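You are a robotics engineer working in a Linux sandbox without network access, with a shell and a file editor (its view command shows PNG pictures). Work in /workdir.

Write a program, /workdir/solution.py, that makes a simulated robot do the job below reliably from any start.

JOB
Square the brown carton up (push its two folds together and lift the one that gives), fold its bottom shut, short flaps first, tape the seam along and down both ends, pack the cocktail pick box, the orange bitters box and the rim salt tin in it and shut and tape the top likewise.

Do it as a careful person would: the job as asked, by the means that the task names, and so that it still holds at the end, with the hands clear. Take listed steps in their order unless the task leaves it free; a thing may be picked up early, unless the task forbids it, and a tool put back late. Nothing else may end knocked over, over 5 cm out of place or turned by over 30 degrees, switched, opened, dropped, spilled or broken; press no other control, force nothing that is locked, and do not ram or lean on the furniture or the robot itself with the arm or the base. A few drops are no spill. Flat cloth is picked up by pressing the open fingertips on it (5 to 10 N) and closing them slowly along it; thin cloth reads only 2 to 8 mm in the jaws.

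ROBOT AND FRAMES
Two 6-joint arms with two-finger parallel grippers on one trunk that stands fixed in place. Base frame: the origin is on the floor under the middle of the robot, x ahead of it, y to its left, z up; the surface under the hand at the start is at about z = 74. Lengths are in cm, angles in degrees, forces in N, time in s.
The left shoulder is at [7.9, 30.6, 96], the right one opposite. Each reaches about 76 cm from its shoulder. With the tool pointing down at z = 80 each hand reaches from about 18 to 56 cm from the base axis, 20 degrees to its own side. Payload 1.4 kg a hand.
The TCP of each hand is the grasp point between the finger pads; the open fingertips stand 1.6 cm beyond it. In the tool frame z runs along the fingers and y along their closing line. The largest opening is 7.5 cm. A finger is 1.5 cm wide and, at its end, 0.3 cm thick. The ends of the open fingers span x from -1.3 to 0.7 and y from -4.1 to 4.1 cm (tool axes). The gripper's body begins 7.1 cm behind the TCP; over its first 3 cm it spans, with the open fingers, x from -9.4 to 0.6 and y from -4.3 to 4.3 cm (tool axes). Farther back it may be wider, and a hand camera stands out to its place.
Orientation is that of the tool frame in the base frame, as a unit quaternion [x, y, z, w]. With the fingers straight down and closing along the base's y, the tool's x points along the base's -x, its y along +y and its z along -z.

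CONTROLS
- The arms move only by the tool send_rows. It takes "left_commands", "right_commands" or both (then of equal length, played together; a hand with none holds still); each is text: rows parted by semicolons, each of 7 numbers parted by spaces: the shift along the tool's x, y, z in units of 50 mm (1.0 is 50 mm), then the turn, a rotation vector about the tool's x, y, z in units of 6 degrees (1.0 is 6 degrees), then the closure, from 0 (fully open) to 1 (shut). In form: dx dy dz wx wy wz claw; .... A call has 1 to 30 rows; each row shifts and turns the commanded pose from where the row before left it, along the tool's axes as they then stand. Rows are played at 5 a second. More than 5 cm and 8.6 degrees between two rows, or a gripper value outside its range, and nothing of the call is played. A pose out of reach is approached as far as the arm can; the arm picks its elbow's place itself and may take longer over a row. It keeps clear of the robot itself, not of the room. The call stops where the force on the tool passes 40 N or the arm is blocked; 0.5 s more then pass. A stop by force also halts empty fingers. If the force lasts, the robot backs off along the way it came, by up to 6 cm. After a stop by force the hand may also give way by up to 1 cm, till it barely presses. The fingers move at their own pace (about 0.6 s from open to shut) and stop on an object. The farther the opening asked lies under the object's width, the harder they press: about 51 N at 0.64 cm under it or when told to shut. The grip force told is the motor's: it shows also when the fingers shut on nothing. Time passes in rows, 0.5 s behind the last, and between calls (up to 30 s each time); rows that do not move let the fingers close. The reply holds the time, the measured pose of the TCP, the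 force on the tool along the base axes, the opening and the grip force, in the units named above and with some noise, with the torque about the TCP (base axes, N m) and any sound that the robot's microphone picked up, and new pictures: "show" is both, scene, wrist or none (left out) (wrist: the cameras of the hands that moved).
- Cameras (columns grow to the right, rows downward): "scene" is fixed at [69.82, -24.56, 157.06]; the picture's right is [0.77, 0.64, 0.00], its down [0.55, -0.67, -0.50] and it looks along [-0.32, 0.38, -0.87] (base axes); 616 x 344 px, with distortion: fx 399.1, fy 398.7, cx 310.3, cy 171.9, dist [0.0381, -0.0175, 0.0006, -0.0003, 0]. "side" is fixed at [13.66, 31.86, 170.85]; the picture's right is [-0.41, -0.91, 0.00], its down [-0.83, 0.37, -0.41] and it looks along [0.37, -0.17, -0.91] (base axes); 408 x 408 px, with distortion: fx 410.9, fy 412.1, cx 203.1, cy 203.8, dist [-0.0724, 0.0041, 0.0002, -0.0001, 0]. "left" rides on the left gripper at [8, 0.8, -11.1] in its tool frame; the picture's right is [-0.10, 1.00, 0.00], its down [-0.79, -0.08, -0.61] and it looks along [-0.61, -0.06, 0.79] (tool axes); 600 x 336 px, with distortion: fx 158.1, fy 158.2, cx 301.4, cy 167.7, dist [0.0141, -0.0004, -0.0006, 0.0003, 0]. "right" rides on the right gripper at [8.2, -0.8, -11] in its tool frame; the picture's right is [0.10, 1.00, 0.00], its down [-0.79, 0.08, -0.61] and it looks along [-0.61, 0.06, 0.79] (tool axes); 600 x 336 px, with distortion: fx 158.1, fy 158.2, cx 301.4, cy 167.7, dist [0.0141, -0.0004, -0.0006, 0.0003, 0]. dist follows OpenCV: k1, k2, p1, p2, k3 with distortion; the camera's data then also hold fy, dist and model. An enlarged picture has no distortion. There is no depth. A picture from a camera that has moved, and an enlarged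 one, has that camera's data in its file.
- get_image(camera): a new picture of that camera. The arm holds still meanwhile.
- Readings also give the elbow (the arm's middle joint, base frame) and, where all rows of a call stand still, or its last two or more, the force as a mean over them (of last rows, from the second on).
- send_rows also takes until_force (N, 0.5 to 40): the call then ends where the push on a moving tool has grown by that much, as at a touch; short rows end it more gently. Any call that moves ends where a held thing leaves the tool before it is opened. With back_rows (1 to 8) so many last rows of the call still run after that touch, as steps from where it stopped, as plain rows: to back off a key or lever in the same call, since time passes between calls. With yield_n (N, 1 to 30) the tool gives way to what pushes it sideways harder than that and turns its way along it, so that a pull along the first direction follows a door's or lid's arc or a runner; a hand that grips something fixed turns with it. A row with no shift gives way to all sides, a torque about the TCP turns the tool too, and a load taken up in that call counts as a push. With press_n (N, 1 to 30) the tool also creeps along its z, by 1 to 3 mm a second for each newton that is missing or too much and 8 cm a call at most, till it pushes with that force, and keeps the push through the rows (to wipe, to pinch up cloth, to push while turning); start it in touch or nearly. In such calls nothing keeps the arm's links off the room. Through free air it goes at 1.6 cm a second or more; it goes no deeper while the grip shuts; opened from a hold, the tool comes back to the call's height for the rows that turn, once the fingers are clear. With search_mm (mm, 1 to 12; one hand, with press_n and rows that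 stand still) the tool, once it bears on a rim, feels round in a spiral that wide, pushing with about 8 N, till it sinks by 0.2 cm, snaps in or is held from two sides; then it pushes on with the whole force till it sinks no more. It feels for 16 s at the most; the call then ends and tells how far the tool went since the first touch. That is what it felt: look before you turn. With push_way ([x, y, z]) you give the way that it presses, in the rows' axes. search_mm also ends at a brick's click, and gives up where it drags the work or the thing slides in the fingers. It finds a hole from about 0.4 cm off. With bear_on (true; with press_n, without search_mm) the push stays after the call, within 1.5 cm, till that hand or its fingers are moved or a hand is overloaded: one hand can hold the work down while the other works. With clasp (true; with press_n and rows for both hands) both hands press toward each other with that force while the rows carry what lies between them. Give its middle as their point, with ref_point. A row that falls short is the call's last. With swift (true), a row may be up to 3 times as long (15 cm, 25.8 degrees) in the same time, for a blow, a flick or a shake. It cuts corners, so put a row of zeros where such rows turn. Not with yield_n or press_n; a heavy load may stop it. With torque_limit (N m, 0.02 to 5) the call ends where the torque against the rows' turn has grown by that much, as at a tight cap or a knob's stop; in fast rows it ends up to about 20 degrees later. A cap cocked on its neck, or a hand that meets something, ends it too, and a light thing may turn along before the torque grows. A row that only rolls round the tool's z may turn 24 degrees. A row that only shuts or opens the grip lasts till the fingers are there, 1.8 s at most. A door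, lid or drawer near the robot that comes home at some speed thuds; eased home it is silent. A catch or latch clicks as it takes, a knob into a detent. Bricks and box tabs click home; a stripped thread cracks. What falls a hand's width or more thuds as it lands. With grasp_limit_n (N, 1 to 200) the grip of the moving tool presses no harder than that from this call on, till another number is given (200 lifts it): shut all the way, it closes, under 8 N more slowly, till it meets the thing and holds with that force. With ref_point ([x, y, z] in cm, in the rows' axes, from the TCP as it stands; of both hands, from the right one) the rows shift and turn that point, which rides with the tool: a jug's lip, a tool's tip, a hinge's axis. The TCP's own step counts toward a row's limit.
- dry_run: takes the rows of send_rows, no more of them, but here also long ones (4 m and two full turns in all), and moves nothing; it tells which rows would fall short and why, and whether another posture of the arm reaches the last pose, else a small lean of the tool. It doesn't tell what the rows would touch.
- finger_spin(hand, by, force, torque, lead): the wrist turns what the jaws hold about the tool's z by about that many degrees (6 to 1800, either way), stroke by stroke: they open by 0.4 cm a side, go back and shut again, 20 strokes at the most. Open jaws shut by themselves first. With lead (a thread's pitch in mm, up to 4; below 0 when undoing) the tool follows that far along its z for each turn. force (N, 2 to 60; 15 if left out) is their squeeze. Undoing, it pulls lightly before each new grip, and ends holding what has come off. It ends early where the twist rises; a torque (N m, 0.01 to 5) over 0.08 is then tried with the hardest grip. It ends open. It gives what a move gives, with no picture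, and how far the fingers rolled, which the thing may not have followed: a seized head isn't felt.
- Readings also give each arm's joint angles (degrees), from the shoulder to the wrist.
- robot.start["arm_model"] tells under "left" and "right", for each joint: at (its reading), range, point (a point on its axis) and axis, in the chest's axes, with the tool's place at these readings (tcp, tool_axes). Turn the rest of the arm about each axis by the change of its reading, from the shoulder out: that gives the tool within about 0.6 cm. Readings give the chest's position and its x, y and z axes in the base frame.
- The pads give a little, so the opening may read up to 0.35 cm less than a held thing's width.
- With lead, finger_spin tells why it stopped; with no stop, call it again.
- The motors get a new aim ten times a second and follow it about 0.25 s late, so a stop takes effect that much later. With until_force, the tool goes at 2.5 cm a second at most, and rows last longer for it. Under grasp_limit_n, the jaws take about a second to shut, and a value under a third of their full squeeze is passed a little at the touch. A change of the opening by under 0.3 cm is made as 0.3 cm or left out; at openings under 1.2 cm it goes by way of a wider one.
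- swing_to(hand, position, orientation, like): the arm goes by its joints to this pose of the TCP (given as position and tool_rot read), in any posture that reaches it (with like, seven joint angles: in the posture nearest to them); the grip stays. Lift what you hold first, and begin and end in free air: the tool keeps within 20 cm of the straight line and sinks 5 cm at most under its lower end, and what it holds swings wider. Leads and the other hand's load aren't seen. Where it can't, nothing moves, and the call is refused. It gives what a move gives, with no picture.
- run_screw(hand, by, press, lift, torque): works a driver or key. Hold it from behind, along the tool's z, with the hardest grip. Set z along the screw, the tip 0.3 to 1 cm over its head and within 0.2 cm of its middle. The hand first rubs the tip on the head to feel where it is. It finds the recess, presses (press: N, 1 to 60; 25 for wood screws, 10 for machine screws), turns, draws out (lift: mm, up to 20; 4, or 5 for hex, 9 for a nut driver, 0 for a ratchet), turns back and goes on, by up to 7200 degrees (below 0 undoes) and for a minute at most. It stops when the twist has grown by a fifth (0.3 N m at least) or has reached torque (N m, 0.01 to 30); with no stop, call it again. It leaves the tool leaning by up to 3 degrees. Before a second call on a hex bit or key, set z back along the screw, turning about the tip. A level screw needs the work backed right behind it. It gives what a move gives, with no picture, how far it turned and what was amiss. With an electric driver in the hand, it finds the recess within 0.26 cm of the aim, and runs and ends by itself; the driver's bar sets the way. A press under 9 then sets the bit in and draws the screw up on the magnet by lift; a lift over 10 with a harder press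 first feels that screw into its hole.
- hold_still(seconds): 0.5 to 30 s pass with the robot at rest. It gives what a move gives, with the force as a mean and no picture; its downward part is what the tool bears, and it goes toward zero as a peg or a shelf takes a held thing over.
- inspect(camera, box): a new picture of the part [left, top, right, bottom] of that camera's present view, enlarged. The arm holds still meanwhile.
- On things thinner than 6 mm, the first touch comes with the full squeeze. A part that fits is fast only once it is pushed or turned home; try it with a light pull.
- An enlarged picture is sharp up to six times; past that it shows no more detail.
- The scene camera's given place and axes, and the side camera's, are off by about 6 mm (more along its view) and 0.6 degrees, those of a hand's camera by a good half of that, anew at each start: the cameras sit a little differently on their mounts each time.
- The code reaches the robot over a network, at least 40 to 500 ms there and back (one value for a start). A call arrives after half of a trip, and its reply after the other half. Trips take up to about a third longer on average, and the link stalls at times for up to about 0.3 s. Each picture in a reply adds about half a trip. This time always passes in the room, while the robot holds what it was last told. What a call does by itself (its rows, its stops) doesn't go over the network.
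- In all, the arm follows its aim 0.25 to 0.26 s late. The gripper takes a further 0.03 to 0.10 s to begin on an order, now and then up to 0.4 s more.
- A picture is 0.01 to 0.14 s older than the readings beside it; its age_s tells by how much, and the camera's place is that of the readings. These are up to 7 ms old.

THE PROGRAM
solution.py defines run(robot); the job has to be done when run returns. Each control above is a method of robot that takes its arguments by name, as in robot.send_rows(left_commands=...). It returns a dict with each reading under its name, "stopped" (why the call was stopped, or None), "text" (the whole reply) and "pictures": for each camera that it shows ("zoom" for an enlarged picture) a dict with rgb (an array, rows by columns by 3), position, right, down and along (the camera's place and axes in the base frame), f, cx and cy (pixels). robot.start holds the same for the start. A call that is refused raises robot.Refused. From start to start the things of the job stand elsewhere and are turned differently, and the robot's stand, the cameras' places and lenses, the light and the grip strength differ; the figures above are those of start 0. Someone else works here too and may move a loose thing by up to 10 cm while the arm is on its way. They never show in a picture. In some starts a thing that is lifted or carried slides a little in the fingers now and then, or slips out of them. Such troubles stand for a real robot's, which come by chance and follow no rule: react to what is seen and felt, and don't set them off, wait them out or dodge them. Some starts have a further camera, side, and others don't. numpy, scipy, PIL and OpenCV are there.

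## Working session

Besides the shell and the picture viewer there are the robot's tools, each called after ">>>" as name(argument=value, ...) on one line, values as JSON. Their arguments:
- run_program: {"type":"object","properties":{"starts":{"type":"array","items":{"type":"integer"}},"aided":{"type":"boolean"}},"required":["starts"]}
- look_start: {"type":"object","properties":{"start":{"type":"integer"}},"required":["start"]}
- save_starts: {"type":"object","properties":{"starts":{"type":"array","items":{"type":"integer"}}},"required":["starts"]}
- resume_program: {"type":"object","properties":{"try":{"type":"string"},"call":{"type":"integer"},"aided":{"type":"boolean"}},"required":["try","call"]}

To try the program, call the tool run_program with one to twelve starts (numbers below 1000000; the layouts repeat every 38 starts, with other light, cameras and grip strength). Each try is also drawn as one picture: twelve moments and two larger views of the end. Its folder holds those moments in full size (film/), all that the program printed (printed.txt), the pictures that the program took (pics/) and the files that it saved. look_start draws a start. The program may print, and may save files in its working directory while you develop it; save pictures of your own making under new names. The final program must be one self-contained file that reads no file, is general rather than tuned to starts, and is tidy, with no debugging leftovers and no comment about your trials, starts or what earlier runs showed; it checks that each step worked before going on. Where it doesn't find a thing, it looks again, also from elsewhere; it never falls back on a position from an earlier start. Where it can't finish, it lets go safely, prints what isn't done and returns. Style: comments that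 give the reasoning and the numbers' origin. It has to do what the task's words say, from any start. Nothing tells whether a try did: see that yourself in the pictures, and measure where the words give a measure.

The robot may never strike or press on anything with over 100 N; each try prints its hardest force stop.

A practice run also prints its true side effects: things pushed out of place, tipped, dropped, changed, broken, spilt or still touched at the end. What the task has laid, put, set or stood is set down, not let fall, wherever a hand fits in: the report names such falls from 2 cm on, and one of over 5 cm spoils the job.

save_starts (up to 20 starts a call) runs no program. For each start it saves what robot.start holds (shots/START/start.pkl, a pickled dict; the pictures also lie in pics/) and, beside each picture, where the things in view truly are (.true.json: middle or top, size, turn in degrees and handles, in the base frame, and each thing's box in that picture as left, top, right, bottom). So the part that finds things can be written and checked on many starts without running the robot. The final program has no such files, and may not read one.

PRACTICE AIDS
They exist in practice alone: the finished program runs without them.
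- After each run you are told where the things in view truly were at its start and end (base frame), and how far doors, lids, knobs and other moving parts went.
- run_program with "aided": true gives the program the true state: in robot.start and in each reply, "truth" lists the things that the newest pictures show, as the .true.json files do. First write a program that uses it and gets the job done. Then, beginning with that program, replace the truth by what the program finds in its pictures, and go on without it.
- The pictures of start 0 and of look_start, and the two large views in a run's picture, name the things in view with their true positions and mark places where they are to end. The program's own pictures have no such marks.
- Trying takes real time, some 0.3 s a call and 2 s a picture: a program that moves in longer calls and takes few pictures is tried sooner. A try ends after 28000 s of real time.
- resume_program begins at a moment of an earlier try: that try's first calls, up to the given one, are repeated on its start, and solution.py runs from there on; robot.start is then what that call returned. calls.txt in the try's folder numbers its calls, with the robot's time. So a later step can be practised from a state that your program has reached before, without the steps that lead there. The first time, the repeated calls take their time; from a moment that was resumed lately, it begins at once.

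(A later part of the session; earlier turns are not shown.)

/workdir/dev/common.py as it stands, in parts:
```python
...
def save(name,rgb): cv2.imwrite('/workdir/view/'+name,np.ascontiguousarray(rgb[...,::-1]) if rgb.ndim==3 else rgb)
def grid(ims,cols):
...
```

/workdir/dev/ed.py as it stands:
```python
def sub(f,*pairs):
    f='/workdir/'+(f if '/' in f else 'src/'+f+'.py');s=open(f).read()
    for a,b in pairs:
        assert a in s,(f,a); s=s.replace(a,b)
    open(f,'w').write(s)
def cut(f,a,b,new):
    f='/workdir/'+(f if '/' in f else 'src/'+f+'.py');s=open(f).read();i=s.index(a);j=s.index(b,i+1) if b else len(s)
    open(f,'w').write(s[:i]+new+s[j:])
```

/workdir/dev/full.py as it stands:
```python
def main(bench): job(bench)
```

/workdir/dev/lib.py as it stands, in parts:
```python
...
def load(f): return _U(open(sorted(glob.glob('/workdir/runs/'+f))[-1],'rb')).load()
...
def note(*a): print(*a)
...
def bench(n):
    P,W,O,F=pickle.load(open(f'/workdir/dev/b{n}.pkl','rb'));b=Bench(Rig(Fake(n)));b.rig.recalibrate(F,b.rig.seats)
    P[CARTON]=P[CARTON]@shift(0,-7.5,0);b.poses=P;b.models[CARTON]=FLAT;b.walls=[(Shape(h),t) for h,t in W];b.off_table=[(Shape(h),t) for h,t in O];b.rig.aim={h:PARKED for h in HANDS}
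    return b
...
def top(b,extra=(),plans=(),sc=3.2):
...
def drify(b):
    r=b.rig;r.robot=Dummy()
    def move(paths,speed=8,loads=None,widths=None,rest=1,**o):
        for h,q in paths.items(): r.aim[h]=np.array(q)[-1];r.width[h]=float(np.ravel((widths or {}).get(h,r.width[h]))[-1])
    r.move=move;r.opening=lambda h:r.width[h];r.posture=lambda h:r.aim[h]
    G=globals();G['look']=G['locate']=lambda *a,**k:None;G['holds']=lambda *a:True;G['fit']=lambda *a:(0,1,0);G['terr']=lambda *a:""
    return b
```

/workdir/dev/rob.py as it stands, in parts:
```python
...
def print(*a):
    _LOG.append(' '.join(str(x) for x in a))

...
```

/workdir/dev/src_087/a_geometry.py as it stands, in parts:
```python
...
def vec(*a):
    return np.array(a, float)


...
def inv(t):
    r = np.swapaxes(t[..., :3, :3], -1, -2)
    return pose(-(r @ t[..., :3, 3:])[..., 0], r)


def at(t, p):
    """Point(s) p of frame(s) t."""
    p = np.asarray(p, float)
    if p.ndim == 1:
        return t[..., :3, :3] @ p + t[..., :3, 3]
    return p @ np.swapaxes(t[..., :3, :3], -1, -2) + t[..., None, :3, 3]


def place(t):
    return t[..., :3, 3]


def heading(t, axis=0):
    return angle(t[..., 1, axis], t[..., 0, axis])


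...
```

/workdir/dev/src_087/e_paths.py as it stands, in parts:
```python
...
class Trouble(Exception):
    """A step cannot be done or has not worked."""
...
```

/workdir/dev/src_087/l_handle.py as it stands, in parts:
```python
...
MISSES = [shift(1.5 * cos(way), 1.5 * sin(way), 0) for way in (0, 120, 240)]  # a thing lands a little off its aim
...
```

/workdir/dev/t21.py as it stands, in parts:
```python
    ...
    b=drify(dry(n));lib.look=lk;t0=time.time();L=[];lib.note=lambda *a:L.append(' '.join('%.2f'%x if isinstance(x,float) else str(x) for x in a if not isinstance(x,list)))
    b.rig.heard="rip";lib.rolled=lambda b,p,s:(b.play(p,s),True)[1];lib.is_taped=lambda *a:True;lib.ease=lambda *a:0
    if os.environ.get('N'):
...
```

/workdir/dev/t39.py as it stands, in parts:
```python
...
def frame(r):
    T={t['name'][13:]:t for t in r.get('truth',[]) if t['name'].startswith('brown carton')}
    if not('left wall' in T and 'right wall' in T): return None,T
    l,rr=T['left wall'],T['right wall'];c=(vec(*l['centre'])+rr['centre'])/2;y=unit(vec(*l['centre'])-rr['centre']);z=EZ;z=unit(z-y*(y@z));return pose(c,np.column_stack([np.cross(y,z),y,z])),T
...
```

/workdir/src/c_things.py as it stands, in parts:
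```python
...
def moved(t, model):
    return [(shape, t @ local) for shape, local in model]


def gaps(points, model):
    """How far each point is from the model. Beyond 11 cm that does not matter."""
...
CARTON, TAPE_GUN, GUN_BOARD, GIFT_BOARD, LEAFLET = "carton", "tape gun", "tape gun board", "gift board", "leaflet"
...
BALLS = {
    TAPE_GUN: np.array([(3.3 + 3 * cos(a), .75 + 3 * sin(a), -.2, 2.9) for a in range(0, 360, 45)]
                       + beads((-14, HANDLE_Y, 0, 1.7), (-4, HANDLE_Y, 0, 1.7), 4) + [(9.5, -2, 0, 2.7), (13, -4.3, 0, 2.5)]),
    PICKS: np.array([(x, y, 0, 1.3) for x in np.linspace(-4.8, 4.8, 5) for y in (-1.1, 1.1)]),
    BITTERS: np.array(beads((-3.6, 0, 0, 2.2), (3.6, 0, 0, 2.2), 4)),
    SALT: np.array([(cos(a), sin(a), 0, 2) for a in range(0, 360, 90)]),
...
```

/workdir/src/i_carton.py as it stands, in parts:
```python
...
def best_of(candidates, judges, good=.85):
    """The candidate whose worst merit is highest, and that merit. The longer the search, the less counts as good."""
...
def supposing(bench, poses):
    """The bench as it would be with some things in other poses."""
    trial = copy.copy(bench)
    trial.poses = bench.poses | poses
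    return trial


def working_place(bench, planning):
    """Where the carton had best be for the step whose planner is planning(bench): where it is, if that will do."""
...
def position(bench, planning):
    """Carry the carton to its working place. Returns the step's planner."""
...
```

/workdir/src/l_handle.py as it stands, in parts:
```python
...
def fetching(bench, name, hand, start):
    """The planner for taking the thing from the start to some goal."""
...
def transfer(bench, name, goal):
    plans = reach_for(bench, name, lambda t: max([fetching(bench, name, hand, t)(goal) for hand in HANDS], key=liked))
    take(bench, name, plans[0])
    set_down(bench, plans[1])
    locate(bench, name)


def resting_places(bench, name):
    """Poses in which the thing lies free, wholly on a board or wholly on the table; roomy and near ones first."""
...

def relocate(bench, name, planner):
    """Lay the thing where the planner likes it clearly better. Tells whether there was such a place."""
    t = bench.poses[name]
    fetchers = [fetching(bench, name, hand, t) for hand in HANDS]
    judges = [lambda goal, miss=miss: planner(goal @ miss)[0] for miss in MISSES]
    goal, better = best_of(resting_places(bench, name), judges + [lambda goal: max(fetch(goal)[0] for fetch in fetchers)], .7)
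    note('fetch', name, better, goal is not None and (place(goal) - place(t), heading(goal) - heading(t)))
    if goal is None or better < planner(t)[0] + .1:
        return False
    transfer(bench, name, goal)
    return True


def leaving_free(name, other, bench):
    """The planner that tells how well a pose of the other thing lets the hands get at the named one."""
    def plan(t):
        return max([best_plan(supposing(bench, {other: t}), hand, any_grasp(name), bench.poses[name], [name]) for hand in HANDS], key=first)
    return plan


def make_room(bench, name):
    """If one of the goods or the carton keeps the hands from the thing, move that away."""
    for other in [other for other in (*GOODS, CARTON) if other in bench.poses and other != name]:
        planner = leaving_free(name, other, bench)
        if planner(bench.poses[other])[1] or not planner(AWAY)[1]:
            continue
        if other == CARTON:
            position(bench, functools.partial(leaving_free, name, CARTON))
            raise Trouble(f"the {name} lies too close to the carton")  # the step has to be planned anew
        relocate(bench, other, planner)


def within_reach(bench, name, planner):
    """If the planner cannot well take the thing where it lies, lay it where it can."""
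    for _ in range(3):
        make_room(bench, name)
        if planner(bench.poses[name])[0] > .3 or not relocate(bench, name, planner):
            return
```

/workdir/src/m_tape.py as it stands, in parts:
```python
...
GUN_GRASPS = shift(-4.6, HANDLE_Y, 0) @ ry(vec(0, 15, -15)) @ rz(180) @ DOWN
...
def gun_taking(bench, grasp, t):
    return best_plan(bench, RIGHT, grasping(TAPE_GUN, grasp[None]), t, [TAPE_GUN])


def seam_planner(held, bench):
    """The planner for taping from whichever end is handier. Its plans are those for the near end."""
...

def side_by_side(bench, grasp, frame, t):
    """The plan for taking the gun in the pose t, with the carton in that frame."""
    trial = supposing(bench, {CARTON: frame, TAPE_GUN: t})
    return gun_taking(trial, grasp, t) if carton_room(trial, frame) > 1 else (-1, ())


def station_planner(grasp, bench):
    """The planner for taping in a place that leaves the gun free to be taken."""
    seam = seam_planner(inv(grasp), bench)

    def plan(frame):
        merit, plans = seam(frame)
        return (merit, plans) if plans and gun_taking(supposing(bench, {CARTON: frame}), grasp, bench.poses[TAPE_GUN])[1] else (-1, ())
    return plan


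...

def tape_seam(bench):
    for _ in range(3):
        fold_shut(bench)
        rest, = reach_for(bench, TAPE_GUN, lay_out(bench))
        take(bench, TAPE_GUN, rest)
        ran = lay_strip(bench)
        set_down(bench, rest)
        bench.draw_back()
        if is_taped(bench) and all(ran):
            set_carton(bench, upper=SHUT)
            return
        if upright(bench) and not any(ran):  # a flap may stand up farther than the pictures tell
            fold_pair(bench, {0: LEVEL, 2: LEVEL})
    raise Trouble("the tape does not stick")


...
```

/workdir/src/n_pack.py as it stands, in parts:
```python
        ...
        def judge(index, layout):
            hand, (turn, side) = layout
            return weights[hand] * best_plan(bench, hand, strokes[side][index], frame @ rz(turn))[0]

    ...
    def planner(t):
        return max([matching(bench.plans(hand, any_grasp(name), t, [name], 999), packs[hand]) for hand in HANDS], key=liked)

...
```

```bash
cd /workdir/dev && cat > e_tmp.py <<'E'
from ed import *
sub('l_handle',('''        make_room(bench, name)
        if planner(bench.poses[name])[0] > .3 or not relocate(bench, name, planner):
''','''        if planner(bench.poses[name])[0] > .3 or not (make_room(bench, name) or relocate(bench, name, planner)):
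'''),('''        relocate(bench, other, planner)
''','''        return relocate(bench, other, planner)
    return False
'''),('move that away."""','move that away. Tells whether it did."""'))
cut('m_tape','def side_by_side','def station_planner','''def side_by_side(bench, grasp, frame, t):
    """The plan for taking the gun in the pose t, with the carton in that frame."""
    balls = BALLS[TAPE_GUN]
    if (gaps(at(t, balls[:, :3]), moved(frame, bench.models[CARTON])) - balls[:, 3]).min() < 2:
        return -1, ()
    return gun_taking(supposing(bench, {CARTON: frame}), grasp, t)


''')
sub('dev/t21.py',('lib.ease=','lib.has_slid=lib.ease='))
E
python3 e_tmp.py; echo 'def main(bench): job(bench, b=bench.stage + 1)' > one.py; (V=1 python3 t21.py 0 12 > /tmp/a.txt 2>&1 &); ./B one.py 087_start162 s5
```

```text
/workdir/runs/087_start162/cp_s5_402.pkl
```

>>> resume_program(try="087_start162", call=402, aided=true)

```text
start 162: the program ran to its end; ended at 985 s after 84 calls; force stops 0; side effects: none; picture: runs/088_start162/film.png
truly, at the start (base frame, cm): brown carton middle [36.7, 6.2, 74.2], turned -87.0 degrees; cocktail pick box middle [44.0, 32.0, 76.0], turned 76.0 degrees; brown carton inside top [32.3, 6.0, 81.8], turned -87.0 degrees; orange bitters box middle [35.3, 34.3, 76.9], turned 76.0 degrees; rim salt tin middle [53.0, 29.7, 76.8], turned 76.0 degrees; brown carton back bottom flap middle [28.6, -9.2, 75.1], turned to 0.0 degrees (shut 90.0, open 0.0); brown carton front bottom flap middle [27.8, 5.8, 74.2], turned to 0.0 degrees (shut 90.0, open 0.0); brown carton back wall middle [37.5, -8.7, 75.1], turned to 178.0 degrees (shut 90.0, open 0.0); brown carton left bottom flap middle [28.1, 8.8, 74.8], turned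 to 0.0 degrees (shut 90.0, open 0.0); brown carton left wall middle [36.6, 9.2, 74.8], turned to 2.0 degrees (shut 90.0, open 0.0); gift board middle [44.5, 31.9, 74.4], turned 76.0 degrees; brown carton back top flap middle [46.4, -8.3, 75.1], turned to 0.0 degrees (shut 90.0, open 0.0); brown carton front top flap middle [45.6, 6.7, 74.2], turned to 0.0 degrees (shut 90.0, open 0.0); brown carton left top flap middle [45.0, 9.7, 74.8], turned to 0.0 degrees (shut 90.0, open 0.0); red tape gun middle [42.2, -27.9, 77.8], turned -1.0 degrees; tape gun board middle [42.6, -28.3, 74.4], turned -91.0 degrees
truly, at the end (base frame, cm): brown carton middle [39.3, 12.0, 79.2], turned 26.0 degrees; cocktail pick box middle [47.7, 4.0, 75.8], turned -154.0 degrees; brown carton inside top [42.6, 5.1, 74.8], turned 26.0 degrees; orange bitters box middle [33.3, 34.3, 76.9], turned 75.0 degrees; rim salt tin middle [53.0, 29.7, 76.8], turned 76.0 degrees; brown carton front top flap middle [39.3, 12.0, 88.1], turned to 1.3 degrees (shut 90.0, open 0.0); brown carton left top flap middle [33.3, 0.6, 87.7], turned to -0.0 degrees (shut 90.0, open 0.0); brown carton left wall middle [33.3, 0.6, 79.2], turned to 87.7 degrees (shut 90.0, open 0.0); brown carton back top flap middle [46.5, -1.5, 88.1], turned to 0.0 degrees (shut 90.0, open 0.0); brown carton right top flap middle [52.5, 10.0, 87.7], turned to 0.0 degrees (shut 90.0, open 0.0); brown carton front bottom flap middle [40.9, 8.6, 74.2], turned to 90.2 degrees (shut 90.0, open 0.0); brown carton left bottom flap middle [36.6, 2.4, 74.6], turned to 90.0 degrees (shut 90.0, open 0.0); red tape gun middle [42.3, -27.7, 77.8], turned 60.0 degrees; brown carton back wall middle [46.5, -1.5, 79.2], turned to 92.3 degrees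 (shut 90.0, open 0.0); brown carton right wall middle [52.5, 9.9, 79.2], turned to 87.7 degrees (shut 90.0, open 0.0); gift board middle [44.5, 31.9, 74.4], turned 76.0 degrees
truly, parts that move: brown carton back bottom flap turns from 90 (shut) to 0 (open) degrees: 0 at the start, 0 to 90.4 on the way, 90.3 at the end; brown carton front bottom flap turns from 90 (shut) to 0 (open) degrees: 0 at the start, 0 to 90.5 on the way, 90.2 at the end; brown carton back wall turns from 90 (shut) to 0 (open) degrees: 178 at the start, 45 to 178 on the way, 92.3 at the end; brown carton left bottom flap turns from 90 (shut) to 0 (open) degrees: 0 at the start, 0 to 154.3 on the way, 90 at the end; brown carton left wall turns from 90 (shut) to 0 (open) degrees: 2 at the start, 2 to 135 on the way, 87.7 at the end; brown carton back top flap turns from 90 (shut) to 0 (open) degrees: 0 at the start, -4.5 to 3.3 on the way, 0 at the end; brown carton front top flap turns from 90 (shut) to 0 (open) degrees: 0 at the start, -0.4 to 6 on the way, 1.3 at the end; brown carton left top flap turns from 90 (shut) to 0 (open) degrees: 0 at the start, 0 to 0 on the way, -0 at the end
```

```bash
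cd /workdir/dev && ./A 088_start162 415 500 200; cat /tmp/a.txt | cut -c1-900
```

```text
419 look [9.5 3.2] [0.2 0.2] 92.23 0.7 |C 39.3 12.0 79.2 y 26.0 t 90 W 88 b 90 90 90 90 t 0 0 1 0
419 take cocktail pick box 0.71 left
425 locate cocktail pick box 0.72 3 -0.6
425 MISHAP Troublethe hands cannot get at the cocktail pick box reach_for:2105 < lower_in:2541 < put_in:2564
431 fetch orange bitters box 0.82 [-2. 0. 0] 0.0
431 take orange bitters box 1.00 left
437 locate orange bitters box 0.70 1 -0.1
451 locate orange bitters box 0.76 1 0.3
451 take cocktail pick box 0.71 left
458 locate cocktail pick box 0.61 1 -0.3
480 packed cocktail pick box 0.90 70 -0.0
480 DONE 197s
12 slide -1 1 37.4 20.11 81.85 38  21  81.85 -30.0|slide 1|<1 1s>|pos -1 .69 32 27 -164 106|<2 12s>|pos -1 .74 46 10.3 160 -164|fetch gun .20 False|pos -1 .71 42.3 14.7 170 -164|fetch gun .20 False|pos -1 .65 46  6.9 146 -164|fetch gun .20 False|TTHERE IS NO ROOM FOR TAPING lay_out<tape_seam 131s
```

```bash
cd /workdir/dev && grep "fetch\|position\|take tape" ../runs/086_start126/log.txt | cut -c1-150 | head -14; cat > t76.py <<'E'
from lib import *
b=drify(load('087_start126/cp_s3_*'));ims=[]
c=supposing(b,{CARTON:AWAY});P=resting_places(c,TAPE_GUN);F=[fetching(c,TAPE_GUN,h,b.poses[TAPE_GUN]) for h in HANDS]
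for g in GUN_GRASPS:
    ok=[t for t in P if min(gun_taking(c,g,t@m)[0] for m in MISSES[:1])>.25 and min(gun_taking(c,g,t@m)[0] for m in MISSES)>.25 and max(f(t)[0] for f in F)>.25]
    print(len(P),len(ok))
    im=top(b,sc=4)
    Q=lambda p:tuple(np.int32([(80-p[1])*4,(105-p[0])*4]).tolist())
    for t in ok: cv2.line(im,Q(at(t,vec(3.3,.75,0))),Q(at(t,vec(6,.75,0))),(255,0,0),1);cv2.circle(im,Q(at(t,vec(3.3,.75,0))),2,(0,0,255),-1)
    ims.append(im[50:480,:560])
save('p.png',grid(ims,3))
E
python3 t76.py
```

```text
157 position -1 0.68 (array([32., 27.]), -164, 106)
173 position -1 0.68 (array([32., 27.]), -164, 151)
285 fetch tape gun -1 0.87 (array([-18. ,  -4. ,  -0.9]), np.float64(40.000000000000014))
285 take tape gun 1.00 right
304 position -1 0.20 False
304 fetch tape gun -1 1 (array([-2., -2.,  0.]), np.float64(0.0))
304 take tape gun 1.00 right
323 position -1 0.38 (array([52.6, 22.5]), 144, -161)
340 position -1 0.38 (array([52.6, 22.5]), 144, 177)
355 position 0.36 0.37 (array([53. , 22.1]), 143, 143)
355 take tape gun 1.00 right
392 position -1 0.20 False
392 position 0.37 0.40 (array([52.6, 22.1]), 145, 143)
392 take tape gun 1.00 right
6492 44
6492 14
6492 77
```

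View /workdir/view/p.png

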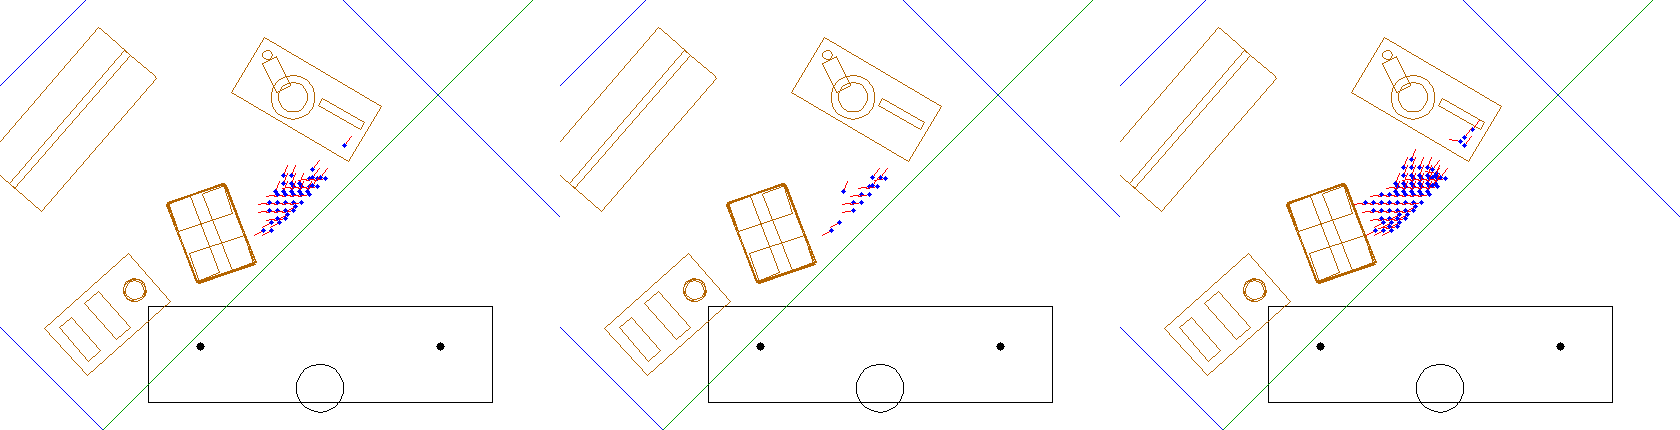

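```bash
cd /workdir/dev && cat > e_tmp.py <<'E'
from ed import *
cut('l_handle','def relocate','def leaving_free','''def judges_of_place(bench, name, planner):
    """How well the planner likes the thing near a goal, and how well a hand can bring it there."""
    fetchers = [fetching(bench, name, hand, bench.poses[name]) for hand in HANDS]
    return [lambda goal, miss=miss: planner(goal @ miss)[0] for miss in MISSES] + [lambda goal: max(fetch(goal)[0] for fetch in fetchers)]


def relocate(bench, name, planner):
    """Lay the thing where the planner likes it clearly better. Tells whether there was such a place."""
    t = bench.poses[name]
    goal, better = best_of(resting_places(bench, name), judges_of_place(bench, name, planner), .7)
    note('fetch', name, better, goal is not None and (place(goal) - place(t), heading(goal) - heading(t)))
    if goal is None or better < planner(t)[0] + .1:
        return False
    transfer(bench, name, goal)
    return True


''')
cut('m_tape','def station_planner','def tape_seam','''def station_planner(grasp, rests, bench):
    """The planner for taping in a place that leaves the gun free to be taken in all the poses of some rest."""
    seam = seam_planner(inv(grasp), bench)

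    def plan(frame):
        merit, plans = seam(frame)
        free = plans and any(all(side_by_side(bench, grasp, frame, t)[1] for t in rest) for rest in rests)
        return (merit, plans) if free else (-1, ())
    return plan


def lay_out(bench):
    """Bring the gun and the carton to places that suit one way of holding the gun. Returns the planner for taking it so."""
    for grasp in GUN_GRASPS:
        taking = functools.partial(gun_taking, bench, grasp)
        if taking(bench.poses[TAPE_GUN])[0] < .3:  # the gun is moved first, since the carton may hem it in
            judges, gunless = judges_of_place(bench, TAPE_GUN, taking), supposing(bench, {TAPE_GUN: AWAY})
            rests = (t @ MISSES for t in resting_places(bench, TAPE_GUN) if all(judge(t) > .3 for judge in judges))
            planning = functools.partial(station_planner, grasp, list(itertools.islice(rests, 60)))
            spot = working_place(gunless, planning)
            if planning(gunless)(spot)[1]:
                within_reach(bench, TAPE_GUN, functools.partial(side_by_side, bench, grasp, spot))
        t = bench.poses[TAPE_GUN]
        if taking(t)[1] and position(bench, functools.partial(station_planner, grasp, [[t]]))(bench.poses[CARTON])[1]:
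            return taking
    raise Trouble("there is no room for taping")


''')
sub('m_tape',(').min() < 2:',').min() < 1:'))
E
python3 e_tmp.py; cat > t77.py <<'E'
from lib import *
import lib
b=drify(load(sys.argv[1]));lib.ease=lambda *a:0;t0=time.time();lay_out(b);print(time.time()-t0);save('p.png',top(b))
E
(V=1 python3 t21.py 0 12 > /tmp/a.txt 2>&1 &); python3 t77.py '087_start126/cp_s3_*' 2>&1 | tail -12 | cut -c1-200; sleep 100; cat /tmp/a.txt
```

```text
position -1 0.2 False
position -1 0.2987869381904602 (array([53. , 23.6]), 143, -159)
fetch tape gun 0.7501971158116483 (array([-18. ,  -8. ,  -0.9]), np.float64(40.00000000000002))
take tape gun 1.0 right
position -1 0.36469381630420683 (array([52.4, 22.1]), 145, -159)
carry it 0.5995735024617328 ['left', 'right']


236.7240436077118
12 slide -1 1 37.4 20.11 81.85 38  21  81.85 -30.0|slide 1|<1 1s>|pos -1 .69 32 27 -164 106|<2 12s>|pos -1 .50 40.3 16.5 169 -164|fetch gun .44 -10 -10  0 -100.0|pos -1 .60 42 15.5 166 -164|<3 108s>|pos -1 .86 41 15 126 166|<4 110s>|pos -1 .63 43 15 96 126|<5 165s>|<6 166s>|<7 166s>|<8 168s>|pos -1 .52 44 15 166 96|<9 213s>|<10 213s> 213s
```

```bash
cd /workdir/dev
./B full.py; cp -r ../src src_089; (./D > /tmp/D.txt 2>&1 &)
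```

```text
(no output)
```

>>> run_program(starts=[158,160,165,166,167,169,170,172,173,175,178,183], aided=true)

```text
start 158: the program ran to its end; ended at 1305 s after 631 calls; force stops 0; side effects: none; picture: runs/089_start158/film.png
truly, at the start (base frame, cm): brown carton middle [32.6, 0.3, 74.2], turned -90.0 degrees; cocktail pick box middle [31.0, 28.9, 76.0], turned 42.0 degrees; brown carton inside top [28.1, 0.4, 81.8], turned -90.0 degrees; orange bitters box middle [25.0, 35.6, 76.9], turned 42.0 degrees; rim salt tin middle [37.3, 22.0, 76.8], turned 42.0 degrees; brown carton front bottom flap middle [23.7, 0.4, 74.2], turned to 0.0 degrees (shut 90.0, open 0.0); brown carton left bottom flap middle [24.1, 3.4, 74.8], turned to 0.0 degrees (shut 90.0, open 0.0); brown carton left wall middle [32.6, 3.3, 74.8], turned to 2.0 degrees (shut 90.0, open 0.0); brown carton back bottom flap middle [23.6, -14.6, 75.1], turned to 0.0 degrees (shut 90.0, open 0.0); brown carton back wall middle [32.4, -14.7, 75.1], turned to 178.0 degrees (shut 90.0, open 0.0); gift board middle [31.4, 28.5, 74.4], turned 42.0 degrees; brown carton right bottom flap middle [23.9, -17.6, 74.4], turned to -0.0 degrees (shut 90.0, open 0.0); brown carton right wall middle [32.4, -17.7, 74.4], turned to 2.0 degrees (shut 90.0, open 0.0); brown carton left top flap middle [41.1, 3.3, 74.8], turned to 0.0 degrees (shut 90.0, open 0.0); brown carton front top flap middle [41.4, 0.3, 74.2], turned to 0.0 degrees (shut 90.0, open 0.0); brown carton back top flap middle [41.3, -14.7, 75.1], turned to 0.0 degrees (shut 90.0, open 0.0)
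truly, at the end (base frame, cm): brown carton middle [45.6, -5.2, 79.2], turned -61.0 degrees; brown carton back top flap middle [35.8, -11.3, 84.3], turned to 90.3 degrees (shut 90.0, open 0.0); brown carton right top flap middle [42.2, -15.2, 83.9], turned to 90.0 degrees (shut 90.0, open 0.0); brown carton back wall middle [32.5, -13.1, 79.2], turned to 92.6 degrees (shut 90.0, open 0.0); brown carton left top flap middle [35.9, -3.0, 83.9], turned to 90.0 degrees (shut 90.0, open 0.0); brown carton front top flap middle [42.3, -7.0, 84.3], turned to 90.3 degrees (shut 90.0, open 0.0); brown carton right wall middle [44.2, -18.5, 79.2], turned to 87.4 degrees (shut 90.0, open 0.0); brown carton left wall middle [33.9, 0.2, 79.2], turned to 87.4 degrees (shut 90.0, open 0.0); gift board middle [31.4, 28.5, 74.4], turned 42.0 degrees; red tape gun middle [32.3, -46.6, 77.8], turned 1.0 degrees; tape gun board middle [32.6, -46.8, 74.4], turned -89.0 degrees
truly, parts that move: brown carton front bottom flap turns from 90 (shut) to 0 (open) degrees: 0 at the start, 0 to 90.4 on the way, 90 at the end; brown carton left bottom flap turns from 90 (shut) to 0 (open) degrees: 0 at the start, 0 to 154.8 on the way, 89.7 at the end; brown carton left wall turns from 90 (shut) to 0 (open) degrees: 2 at the start, 2 to 135 on the way, 87.4 at the end; brown carton back bottom flap turns from 90 (shut) to 0 (open) degrees: 0 at the start, 0 to 90.4 on the way, 90 at the end; brown carton back wall turns from 90 (shut) to 0 (open) degrees: 178 at the start, 45 to 178 on the way, 92.6 at the end; brown carton right bottom flap turns from 90 (shut) to 0 (open) degrees: -0 at the start, -0 to 153.4 on the way, 89.8 at the end; brown carton right wall turns from 90 (shut) to 0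 (open) degrees: 2 at the start, 2 to 135 on the way, 87.4 at the end; brown carton left top flap turns from 90 (shut) to 0 (open) degrees: 0 at the start, 0 to 119.1 on the way, 90 at the end

start 160: the program ran to its end; ended at 902 s after 472 calls; force stops 0; side effects: tape gun is still touched; picture: runs/089_start160/film.png
truly, at the start (base frame, cm): brown carton middle [42.3, 2.7, 74.2], turned -69.0 degrees; cocktail pick box middle [49.1, 42.5, 76.0], turned 60.0 degrees; brown carton inside top [38.2, 1.1, 81.8], turned -69.0 degrees; orange bitters box middle [41.2, 47.0, 76.9], turned 60.0 degrees; rim salt tin middle [57.1, 37.9, 76.8], turned 60.0 degrees; brown carton left bottom flap middle [33.3, 2.5, 74.8], turned to 0.0 degrees (shut 90.0, open 0.0); brown carton front bottom flap middle [34.0, -0.4, 74.2], turned to 0.0 degrees (shut 90.0, open 0.0); brown carton left wall middle [41.3, 5.5, 74.8], turned to 2.0 degrees (shut 90.0, open 0.0); brown carton back bottom flap middle [39.3, -14.5, 75.1], turned to 0.0 degrees (shut 90.0, open 0.0); brown carton back wall middle [47.6, -11.4, 75.1], turned to 178.0 degrees (shut 90.0, open 0.0); brown carton left top flap middle [49.2, 8.5, 74.8], turned to 0.0 degrees (shut 90.0, open 0.0); brown carton front top flap middle [50.7, 5.8, 74.2], turned to 0.0 degrees (shut 90.0, open 0.0); brown carton back top flap middle [55.9, -8.2, 75.1], turned to 0.0 degrees (shut 90.0, open 0.0); gift board middle [49.5, 42.3, 74.4], turned 60.0 degrees; red tape gun middle [40.8, -34.2, 77.8], turned 4.0 degrees; tape gun board middle [41.3, -34.5, 74.4], turned -86.0 degrees
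truly, at the end (base frame, cm): brown carton middle [36.9, -6.9, 86.6], turned -34.0 degrees; cocktail pick box middle [49.1, 42.5, 76.0], turned 60.0 degrees; brown carton inside top [41.2, -0.5, 91.1], turned -34.0 degrees; orange bitters box middle [41.2, 47.0, 76.9], turned 60.0 degrees; rim salt tin middle [57.1, 37.9, 76.8], turned 60.0 degrees; red tape gun middle [27.9, -14.9, 98.0], turned -140.0 degrees; brown carton front bottom flap middle [38.6, -4.4, 94.0], turned to 52.6 degrees (shut 90.0, open 0.0); brown carton left bottom flap middle [35.7, 3.0, 91.2], turned to 92.3 degrees (shut 90.0, open 0.0); brown carton right bottom flap middle [47.3, -4.4, 91.1], turned to 93.7 degrees (shut 90.0, open 0.0); brown carton back bottom flap middle [44.3, 3.0, 94.0], turned to 52.7 degrees (shut 90.0, open 0.0); brown carton left wall middle [32.6, 5.2, 86.6], turned to 87.4 degrees (shut 90.0, open 0.0); brown carton front top flap middle [37.0, -6.9, 77.8], turned to 0.7 degrees (shut 90.0, open 0.0); brown carton right wall middle [50.4, -6.6, 86.6], turned to 87.4 degrees (shut 90.0, open 0.0); brown carton back wall middle [46.0, 5.5, 86.6], turned to 92.6 degrees (shut 90.0, open 0.0); brown carton back top flap middle [46.0, 5.4, 77.8], turned to 1.3 degrees (shut 90.0, open 0.0); tape gun board middle [41.3, -34.6, 74.4], turned -86.0 degrees
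truly, parts that move: brown carton left bottom flap turns from 90 (shut) to 0 (open) degrees: 0 at the start, 0 to 154 on the way, 92.3 at the end; brown carton front bottom flap turns from 90 (shut) to 0 (open) degrees: 0 at the start, -32 to 90.4 on the way, 52.6 at the end; brown carton left wall turns from 90 (shut) to 0 (open) degrees: 2 at the start, 2 to 135 on the way, 87.4 at the end; brown carton back bottom flap turns from 90 (shut) to 0 (open) degrees: 0 at the start, 0 to 90.4 on the way, 52.7 at the end; brown carton back wall turns from 90 (shut) to 0 (open) degrees: 178 at the start, 45 to 178 on the way, 92.6 at the end; brown carton left top flap turns from 90 (shut) to 0 (open) degrees: 0 at the start, 0 to 0 on the way, -0 at the end; brown carton front top flap turns from 90 (shut) to 0 (open) degrees: 0 at the start, -0.6 to 4.7 on the way, 0.7 at the end; brown carton back top flap turns from 90 (shut) to 0 (open) degrees: 0 at the start, 0 to 2.3 on the way, 1.3 at the end

start 165: the program ran to its end; ended at 1564 s after 678 calls; force stops 0; side effects: none; picture: runs/089_start165/film.png
truly, at the start (base frame, cm): brown carton middle [34.8, -2.7, 74.2], turned -90.0 degrees; cocktail pick box middle [41.3, 26.2, 76.0], turned -94.0 degrees; brown carton inside top [30.3, -2.7, 81.8], turned -90.0 degrees; orange bitters box middle [50.3, 25.6, 76.9], turned -94.0 degrees; rim salt tin middle [32.0, 26.8, 76.8], turned -94.0 degrees; gift board middle [40.8, 26.2, 74.4], turned -94.0 degrees; red tape gun middle [37.4, -43.9, 77.8], turned 0.0 degrees; brown carton back wall middle [34.8, -17.7, 75.1], turned to 178.0 degrees (shut 90.0, open 0.0); brown carton back bottom flap middle [25.9, -17.7, 75.1], turned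 to 0.0 degrees (shut 90.0, open 0.0); tape gun board middle [37.8, -44.2, 74.4], turned -90.0 degrees; brown carton back top flap middle [43.7, -17.7, 75.1], turned to 0.0 degrees (shut 90.0, open 0.0); brown carton left wall middle [34.8, 0.3, 74.8], turned to 2.0 degrees (shut 90.0, open 0.0); brown carton left bottom flap middle [26.3, 0.3, 74.8], turned to 0.0 degrees (shut 90.0, open 0.0); brown carton left top flap middle [43.3, 0.3, 74.8], turned to 0.0 degrees (shut 90.0, open 0.0); brown carton front bottom flap middle [25.9, -2.7, 74.2], turned to 0.0 degrees (shut 90.0, open 0.0); brown carton front top flap middle [43.7, -2.7, 74.2], turned to 0.0 degrees (shut 90.0, open 0.0)
truly, at the end (base frame, cm): brown carton middle [46.9, 1.4, 79.2], turned -55.0 degrees; brown carton left top flap middle [37.0, 2.5, 83.9], turned to 90.0 degrees (shut 90.0, open 0.0); brown carton left wall middle [34.7, 5.5, 79.2], turned to 87.5 degrees (shut 90.0, open 0.0); brown carton back top flap middle [37.8, -5.7, 84.3], turned to 90.2 degrees (shut 90.0, open 0.0); brown carton front top flap middle [43.8, -0.8, 84.3], turned to 90.3 degrees (shut 90.0, open 0.0); brown carton back wall middle [34.7, -7.9, 79.2], turned to 92.5 degrees (shut 90.0, open 0.0); brown carton right top flap middle [44.6, -9.0, 83.9], turned to 90.0 degrees (shut 90.0, open 0.0); brown carton right wall middle [46.9, -12.0, 79.2], turned to 87.5 degrees (shut 90.0, open 0.0); gift board middle [40.8, 26.2, 74.4], turned -94.0 degrees; red tape gun middle [37.6, -44.1, 77.8], turned 0.0 degrees; tape gun board middle [37.8, -44.2, 74.4], turned -90.0 degrees
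truly, parts that move: brown carton back wall turns from 90 (shut) to 0 (open) degrees: 178 at the start, 45 to 178 on the way, 92.5 at the end; brown carton back bottom flap turns from 90 (shut) to 0 (open) degrees: 0 at the start, 0 to 90.5 on the way, 90 at the end; brown carton back top flap turns from 90 (shut) to 0 (open) degrees: 0 at the start, -2 to 90.3 on the way, 90.2 at the end; brown carton left wall turns from 90 (shut) to 0 (open) degrees: 2 at the start, 2 to 135 on the way, 87.5 at the end; brown carton left bottom flap turns from 90 (shut) to 0 (open) degrees: 0 at the start, 0 to 154.5 on the way, 89.7 at the end; brown carton left top flap turns from 90 (shut) to 0 (open) degrees: 0 at the start, 0 to 118.6 on the way, 90 at the end; brown carton front bottom flap turns from 90 (shut) to 0 (open) degrees: 0 at the start, -10.8 to 90.4 on the way, 90 at the end; brown carton front top flap turns from 90 (shut) to 0 (open) degrees: 0 at the start, 0 to 90.9 on the way, 90.3 at the end

start 166: the program ran to its end; ended at 1605 s after 738 calls; force stops 0; side effects: none; picture: runs/089_start166/film.png
truly, at the start (base frame, cm): brown carton middle [47.6, 17.8, 74.2], turned -76.0 degrees; cocktail pick box middle [52.9, 39.5, 76.0], turned 87.0 degrees; brown carton inside top [43.2, 16.7, 81.8], turned -76.0 degrees; orange bitters box middle [43.9, 39.9, 76.9], turned 87.0 degrees; rim salt tin middle [62.2, 39.1, 76.8], turned 87.0 degrees; brown carton back bottom flap middle [42.5, 1.1, 75.1], turned to 0.0 degrees (shut 90.0, open 0.0); brown carton right bottom flap middle [43.6, -1.7, 74.4], turned to -0.0 degrees (shut 90.0, open 0.0); gift board middle [53.4, 39.5, 74.4], turned 87.0 degrees; brown carton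 front bottom flap middle [38.9, 15.7, 74.2], turned to 0.0 degrees (shut 90.0, open 0.0); brown carton left bottom flap middle [38.6, 18.7, 74.8], turned to 0.0 degrees (shut 90.0, open 0.0); brown carton left wall middle [46.9, 20.7, 74.8], turned to 2.0 degrees (shut 90.0, open 0.0); brown carton back wall middle [51.1, 3.2, 75.1], turned to 178.0 degrees (shut 90.0, open 0.0); brown carton left top flap middle [55.1, 22.7, 74.8], turned to 0.0 degrees (shut 90.0, open 0.0); brown carton right wall middle [51.8, 0.2, 74.4], turned to 2.0 degrees (shut 90.0, open 0.0); brown carton front top flap middle [56.2, 19.9, 74.2], turned to 0.0 degrees (shut 90.0, open 0.0); brown carton back top flap middle [59.7, 5.3, 75.1], turned to 0.0 degrees (shut 90.0, open 0.0)
truly, at the end (base frame, cm): brown carton middle [44.0, 2.3, 79.2], turned 151.0 degrees; brown carton right top flap middle [41.9, 12.1, 83.9], turned to 90.0 degrees (shut 90.0, open 0.0); brown carton right wall middle [38.6, 14.1, 79.2], turned to 92.1 degrees (shut 90.0, open 0.0); brown carton front top flap middle [45.8, 5.7, 84.3], turned to 90.3 degrees (shut 90.0, open 0.0); brown carton back top flap middle [50.1, 12.1, 84.3], turned to 90.3 degrees (shut 90.0, open 0.0); brown carton back wall middle [51.9, 15.5, 79.2], turned to 87.9 degrees (shut 90.0, open 0.0); brown carton left top flap middle [54.0, 5.7, 83.9], turned to 90.0 degrees (shut 90.0, open 0.0); red tape gun middle [55.2, -22.2, 77.8], turned -5.0 degrees; tape gun board middle [55.8, -22.7, 74.4], turned -95.0 degrees; brown carton left wall middle [57.3, 3.7, 79.2], turned to 92.1 degrees (shut 90.0, open 0.0)
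truly, parts that move: brown carton back bottom flap turns from 90 (shut) to 0 (open) degrees: 0 at the start, 0 to 90.4 on the way, 90 at the end; brown carton right bottom flap turns from 90 (shut) to 0 (open) degrees: -0 at the start, -0 to 153.1 on the way, 89.7 at the end; brown carton front bottom flap turns from 90 (shut) to 0 (open) degrees: 0 at the start, 0 to 90.4 on the way, 90 at the end; brown carton left bottom flap turns from 90 (shut) to 0 (open) degrees: 0 at the start, 0 to 151.8 on the way, 89.7 at the end; brown carton left wall turns from 90 (shut) to 0 (open) degrees: 2 at the start, 2 to 135 on the way, 92.1 at the end; brown carton back wall turns from 90 (shut) to 0 (open) degrees: 178 at the start, 45 to 178 on the way, 87.9 at the end; brown carton left top flap turns from 90 (shut) to 0 (open) degrees: 0 at the start, 0 to 143.9 on the way, 90 at the end; brown carton right wall turns from 90 (shut) to 0 (open) degrees: 2 at the start, 2 to 135 on the way, 92.1 at the end

start 167: the program ran to its end; ended at 1299 s after 625 calls; force stops 0; side effects: none; picture: runs/089_start167/film.png
truly, at the start (base frame, cm): brown carton middle [30.5, 7.5, 74.2], turned -79.0 degrees; cocktail pick box middle [42.1, 40.0, 76.0], turned -3.0 degrees; brown carton inside top [26.1, 6.7, 81.8], turned -79.0 degrees; orange bitters box middle [42.5, 49.0, 76.9], turned -3.0 degrees; rim salt tin middle [41.6, 30.7, 76.8], turned -3.0 degrees; brown carton left wall middle [29.9, 10.5, 74.8], turned to 2.0 degrees (shut 90.0, open 0.0); brown carton left bottom flap middle [21.6, 8.9, 74.8], turned to 0.0 degrees (shut 90.0, open 0.0); brown carton front bottom flap middle [21.8, 5.9, 74.2], turned to 0.0 degrees (shut 90.0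, open 0.0); brown carton left top flap middle [38.3, 12.0, 74.8], turned to 0.0 degrees (shut 90.0, open 0.0); brown carton front top flap middle [39.2, 9.1, 74.2], turned to 0.0 degrees (shut 90.0, open 0.0); brown carton back wall middle [33.3, -7.2, 75.1], turned to 178.0 degrees (shut 90.0, open 0.0); brown carton back bottom flap middle [24.5, -8.9, 75.1], turned to 0.0 degrees (shut 90.0, open 0.0); gift board middle [42.0, 39.5, 74.4], turned -3.0 degrees; brown carton back top flap middle [42.0, -5.6, 75.1], turned to 0.0 degrees (shut 90.0, open 0.0)
truly, at the end (base frame, cm): brown carton middle [49.1, -3.3, 79.2], turned -87.0 degrees; brown carton back top flap middle [37.6, -4.5, 84.3], turned to 90.3 degrees (shut 90.0, open 0.0); brown carton right top flap middle [41.7, -10.8, 83.9], turned to 90.0 degrees (shut 90.0, open 0.0); brown carton back wall middle [33.8, -4.7, 79.2], turned to 92.3 degrees (shut 90.0, open 0.0); brown carton left top flap middle [41.2, 2.9, 83.9], turned to 90.0 degrees (shut 90.0, open 0.0); brown carton right wall middle [42.0, -14.6, 79.2], turned to 87.7 degrees (shut 90.0, open 0.0); brown carton front top flap middle [45.3, -3.5, 84.3], turned to 90.3 degrees (shut 90.0, open 0.0); brown carton left wall middle [40.8, 6.7, 79.2], turned to 87.7 degrees (shut 90.0, open 0.0); red tape gun middle [37.8, -37.0, 77.8], turned 10.0 degrees; tape gun board middle [38.4, -37.3, 74.4], turned -80.0 degrees; gift board middle [42.0, 39.5, 74.4], turned -3.0 degrees
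truly, parts that move: brown carton left wall turns from 90 (shut) to 0 (open) degrees: 2 at the start, 2 to 135 on the way, 87.7 at the end; brown carton left bottom flap turns from 90 (shut) to 0 (open) degrees: 0 at the start, 0 to 152.1 on the way, 89.7 at the end; brown carton front bottom flap turns from 90 (shut) to 0 (open) degrees: 0 at the start, -6.5 to 90.4 on the way, 90 at the end; brown carton left top flap turns from 90 (shut) to 0 (open) degrees: 0 at the start, 0 to 119.6 on the way, 90 at the end; brown carton front top flap turns from 90 (shut) to 0 (open) degrees: 0 at the start, -0.2 to 90.8 on the way, 90.3 at the end; brown carton back wall turns from 90 (shut) to 0 (open) degrees: 178 at the start, 45 to 178 on the way, 92.3 at the end; brown carton back bottom flap turns from 90 (shut) to 0 (open) degrees: 0 at the start, 0 to 90.4 on the way, 90 at the end; brown carton back top flap turns from 90 (shut) to 0 (open) degrees: 0 at the start, -3.7 to 90.3 on the way, 90.3 at the end

start 169: the program ran to its end; ended at 1811 s after 768 calls; force stops 0; side effects: none; picture: runs/089_start169/film.png
truly, at the start (base frame, cm): brown carton middle [27.7, 2.5, 74.2], turned -70.0 degrees; cocktail pick box middle [42.8, 29.4, 76.0], turned 69.0 degrees; brown carton inside top [23.5, 0.9, 81.8], turned -70.0 degrees; orange bitters box middle [34.4, 32.6, 76.9], turned 69.0 degrees; rim salt tin middle [51.5, 26.1, 76.8], turned 69.0 degrees; brown carton left wall middle [26.6, 5.3, 74.8], turned to 2.0 degrees (shut 90.0, open 0.0); brown carton left bottom flap middle [18.6, 2.3, 74.8], turned to 0.0 degrees (shut 90.0, open 0.0); brown carton front bottom flap middle [19.3, -0.6, 74.2], turned to 0.0 degrees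 (shut 90.0, open 0.0); brown carton left top flap middle [34.6, 8.3, 74.8], turned to 0.0 degrees (shut 90.0, open 0.0); brown carton front top flap middle [36.0, 5.6, 74.2], turned to 0.0 degrees (shut 90.0, open 0.0); brown carton back wall middle [32.9, -11.6, 75.1], turned to 178.0 degrees (shut 90.0, open 0.0); brown carton back bottom flap middle [24.6, -14.7, 75.1], turned to 0.0 degrees (shut 90.0, open 0.0); brown carton back top flap middle [41.2, -8.5, 75.1], turned to 0.0 degrees (shut 90.0, open 0.0); brown carton right wall middle [34.0, -14.4, 74.4], turned to 2.0 degrees (shut 90.0, open 0.0); brown carton right bottom flap middle [26.0, -17.3, 74.4], turned to -0.0 degrees (shut 90.0, open 0.0); brown carton right top flap middle [41.9, -11.4, 74.4], turned to -0.0 degrees (shut 90.0, open 0.0)
truly, at the end (base frame, cm): brown carton middle [43.0, -6.8, 79.2], turned -69.0 degrees; brown carton back top flap middle [32.5, -11.6, 84.3], turned to 90.2 degrees (shut 90.0, open 0.0); brown carton right top flap middle [38.3, -16.3, 83.9], turned to 90.0 degrees (shut 90.0, open 0.0); brown carton back wall middle [28.9, -13.0, 79.2], turned to 92.6 degrees (shut 90.0, open 0.0); brown carton left top flap middle [33.6, -3.4, 83.9], turned to 90.0 degrees (shut 90.0, open 0.0); brown carton front top flap middle [39.4, -8.2, 84.3], turned to 90.3 degrees (shut 90.0, open 0.0); brown carton right wall middle [39.8, -19.8, 79.2], turned to 87.4 degrees (shut 90.0, open 0.0); brown carton left wall middle [32.1, 0.1, 79.2], turned to 87.4 degrees (shut 90.0, open 0.0); red tape gun middle [33.6, -43.1, 77.8], turned 1.0 degrees; tape gun board middle [34.3, -43.4, 74.4], turned -89.0 degrees; gift board middle [43.3, 29.2, 74.4], turned 69.0 degrees;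 carton leaflet middle [62.8, -10.0, 87.3], turned -108.0 degrees
truly, parts that move: brown carton left wall turns from 90 (shut) to 0 (open) degrees: 2 at the start, 2 to 135 on the way, 87.4 at the end; brown carton left bottom flap turns from 90 (shut) to 0 (open) degrees: 0 at the start, 0 to 155.4 on the way, 89.7 at the end; brown carton front bottom flap turns from 90 (shut) to 0 (open) degrees: 0 at the start, 0 to 90.4 on the way, 90 at the end; brown carton left top flap turns from 90 (shut) to 0 (open) degrees: 0 at the start, 0 to 117 on the way, 90 at the end; brown carton front top flap turns from 90 (shut) to 0 (open) degrees: 0 at the start, -1.3 to 90.4 on the way, 90.3 at the end; brown carton back wall turns from 90 (shut) to 0 (open) degrees: 178 at the start, 45 to 178 on the way, 92.6 at the end; brown carton back bottom flap turns from 90 (shut) to 0 (open) degrees: 0 at the start, 0 to 90.4 on the way, 90 at the end; brown carton back top flap turns from 90 (shut) to 0 (open) degrees: 0 at the start, -0.2 to 90.3 on the way, 90.2 at the end

start 170: the program ran to its end; ended at 1599 s after 746 calls; force stops 0; side effects: none; picture: runs/089_start170/film.png
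truly, at the start (base frame, cm): brown carton middle [34.7, 1.6, 74.2], turned -78.0 degrees; cocktail pick box middle [36.6, 31.6, 76.0], turned 12.0 degrees; brown carton inside top [30.3, 0.7, 81.8], turned -78.0 degrees; orange bitters box middle [34.8, 40.4, 76.9], turned 12.0 degrees; rim salt tin middle [38.5, 22.5, 76.8], turned 12.0 degrees; brown carton front bottom flap middle [26.0, -0.2, 74.2], turned to 0.0 degrees (shut 90.0, open 0.0); brown carton left bottom flap middle [25.8, 2.9, 74.8], turned to 0.0 degrees (shut 90.0, open 0.0); gift board middle [36.7, 31.1, 74.4], turned 12.0 degrees; brown carton left wall middle [34.1, 4.6, 74.8], turned to 2.0 degrees (shut 90.0, open 0.0); brown carton back bottom flap middle [29.0, -14.9, 75.1], turned to 0.0 degrees (shut 90.0, open 0.0); brown carton back wall middle [37.7, -13.1, 75.1], turned to 178.0 degrees (shut 90.0, open 0.0); brown carton right wall middle [38.4, -16.0, 74.4], turned to 2.0 degrees (shut 90.0, open 0.0); brown carton left top flap middle [42.4, 6.3, 74.8], turned to 0.0 degrees (shut 90.0, open 0.0); brown carton front top flap middle [43.4, 3.4, 74.2], turned to 0.0 degrees (shut 90.0, open 0.0); brown carton back top flap middle [46.4, -11.3, 75.1], turned to 0.0 degrees (shut 90.0, open 0.0); brown carton right top flap middle [46.7, -14.3, 74.4], turned to -0.0 degrees (shut 90.0, open 0.0)
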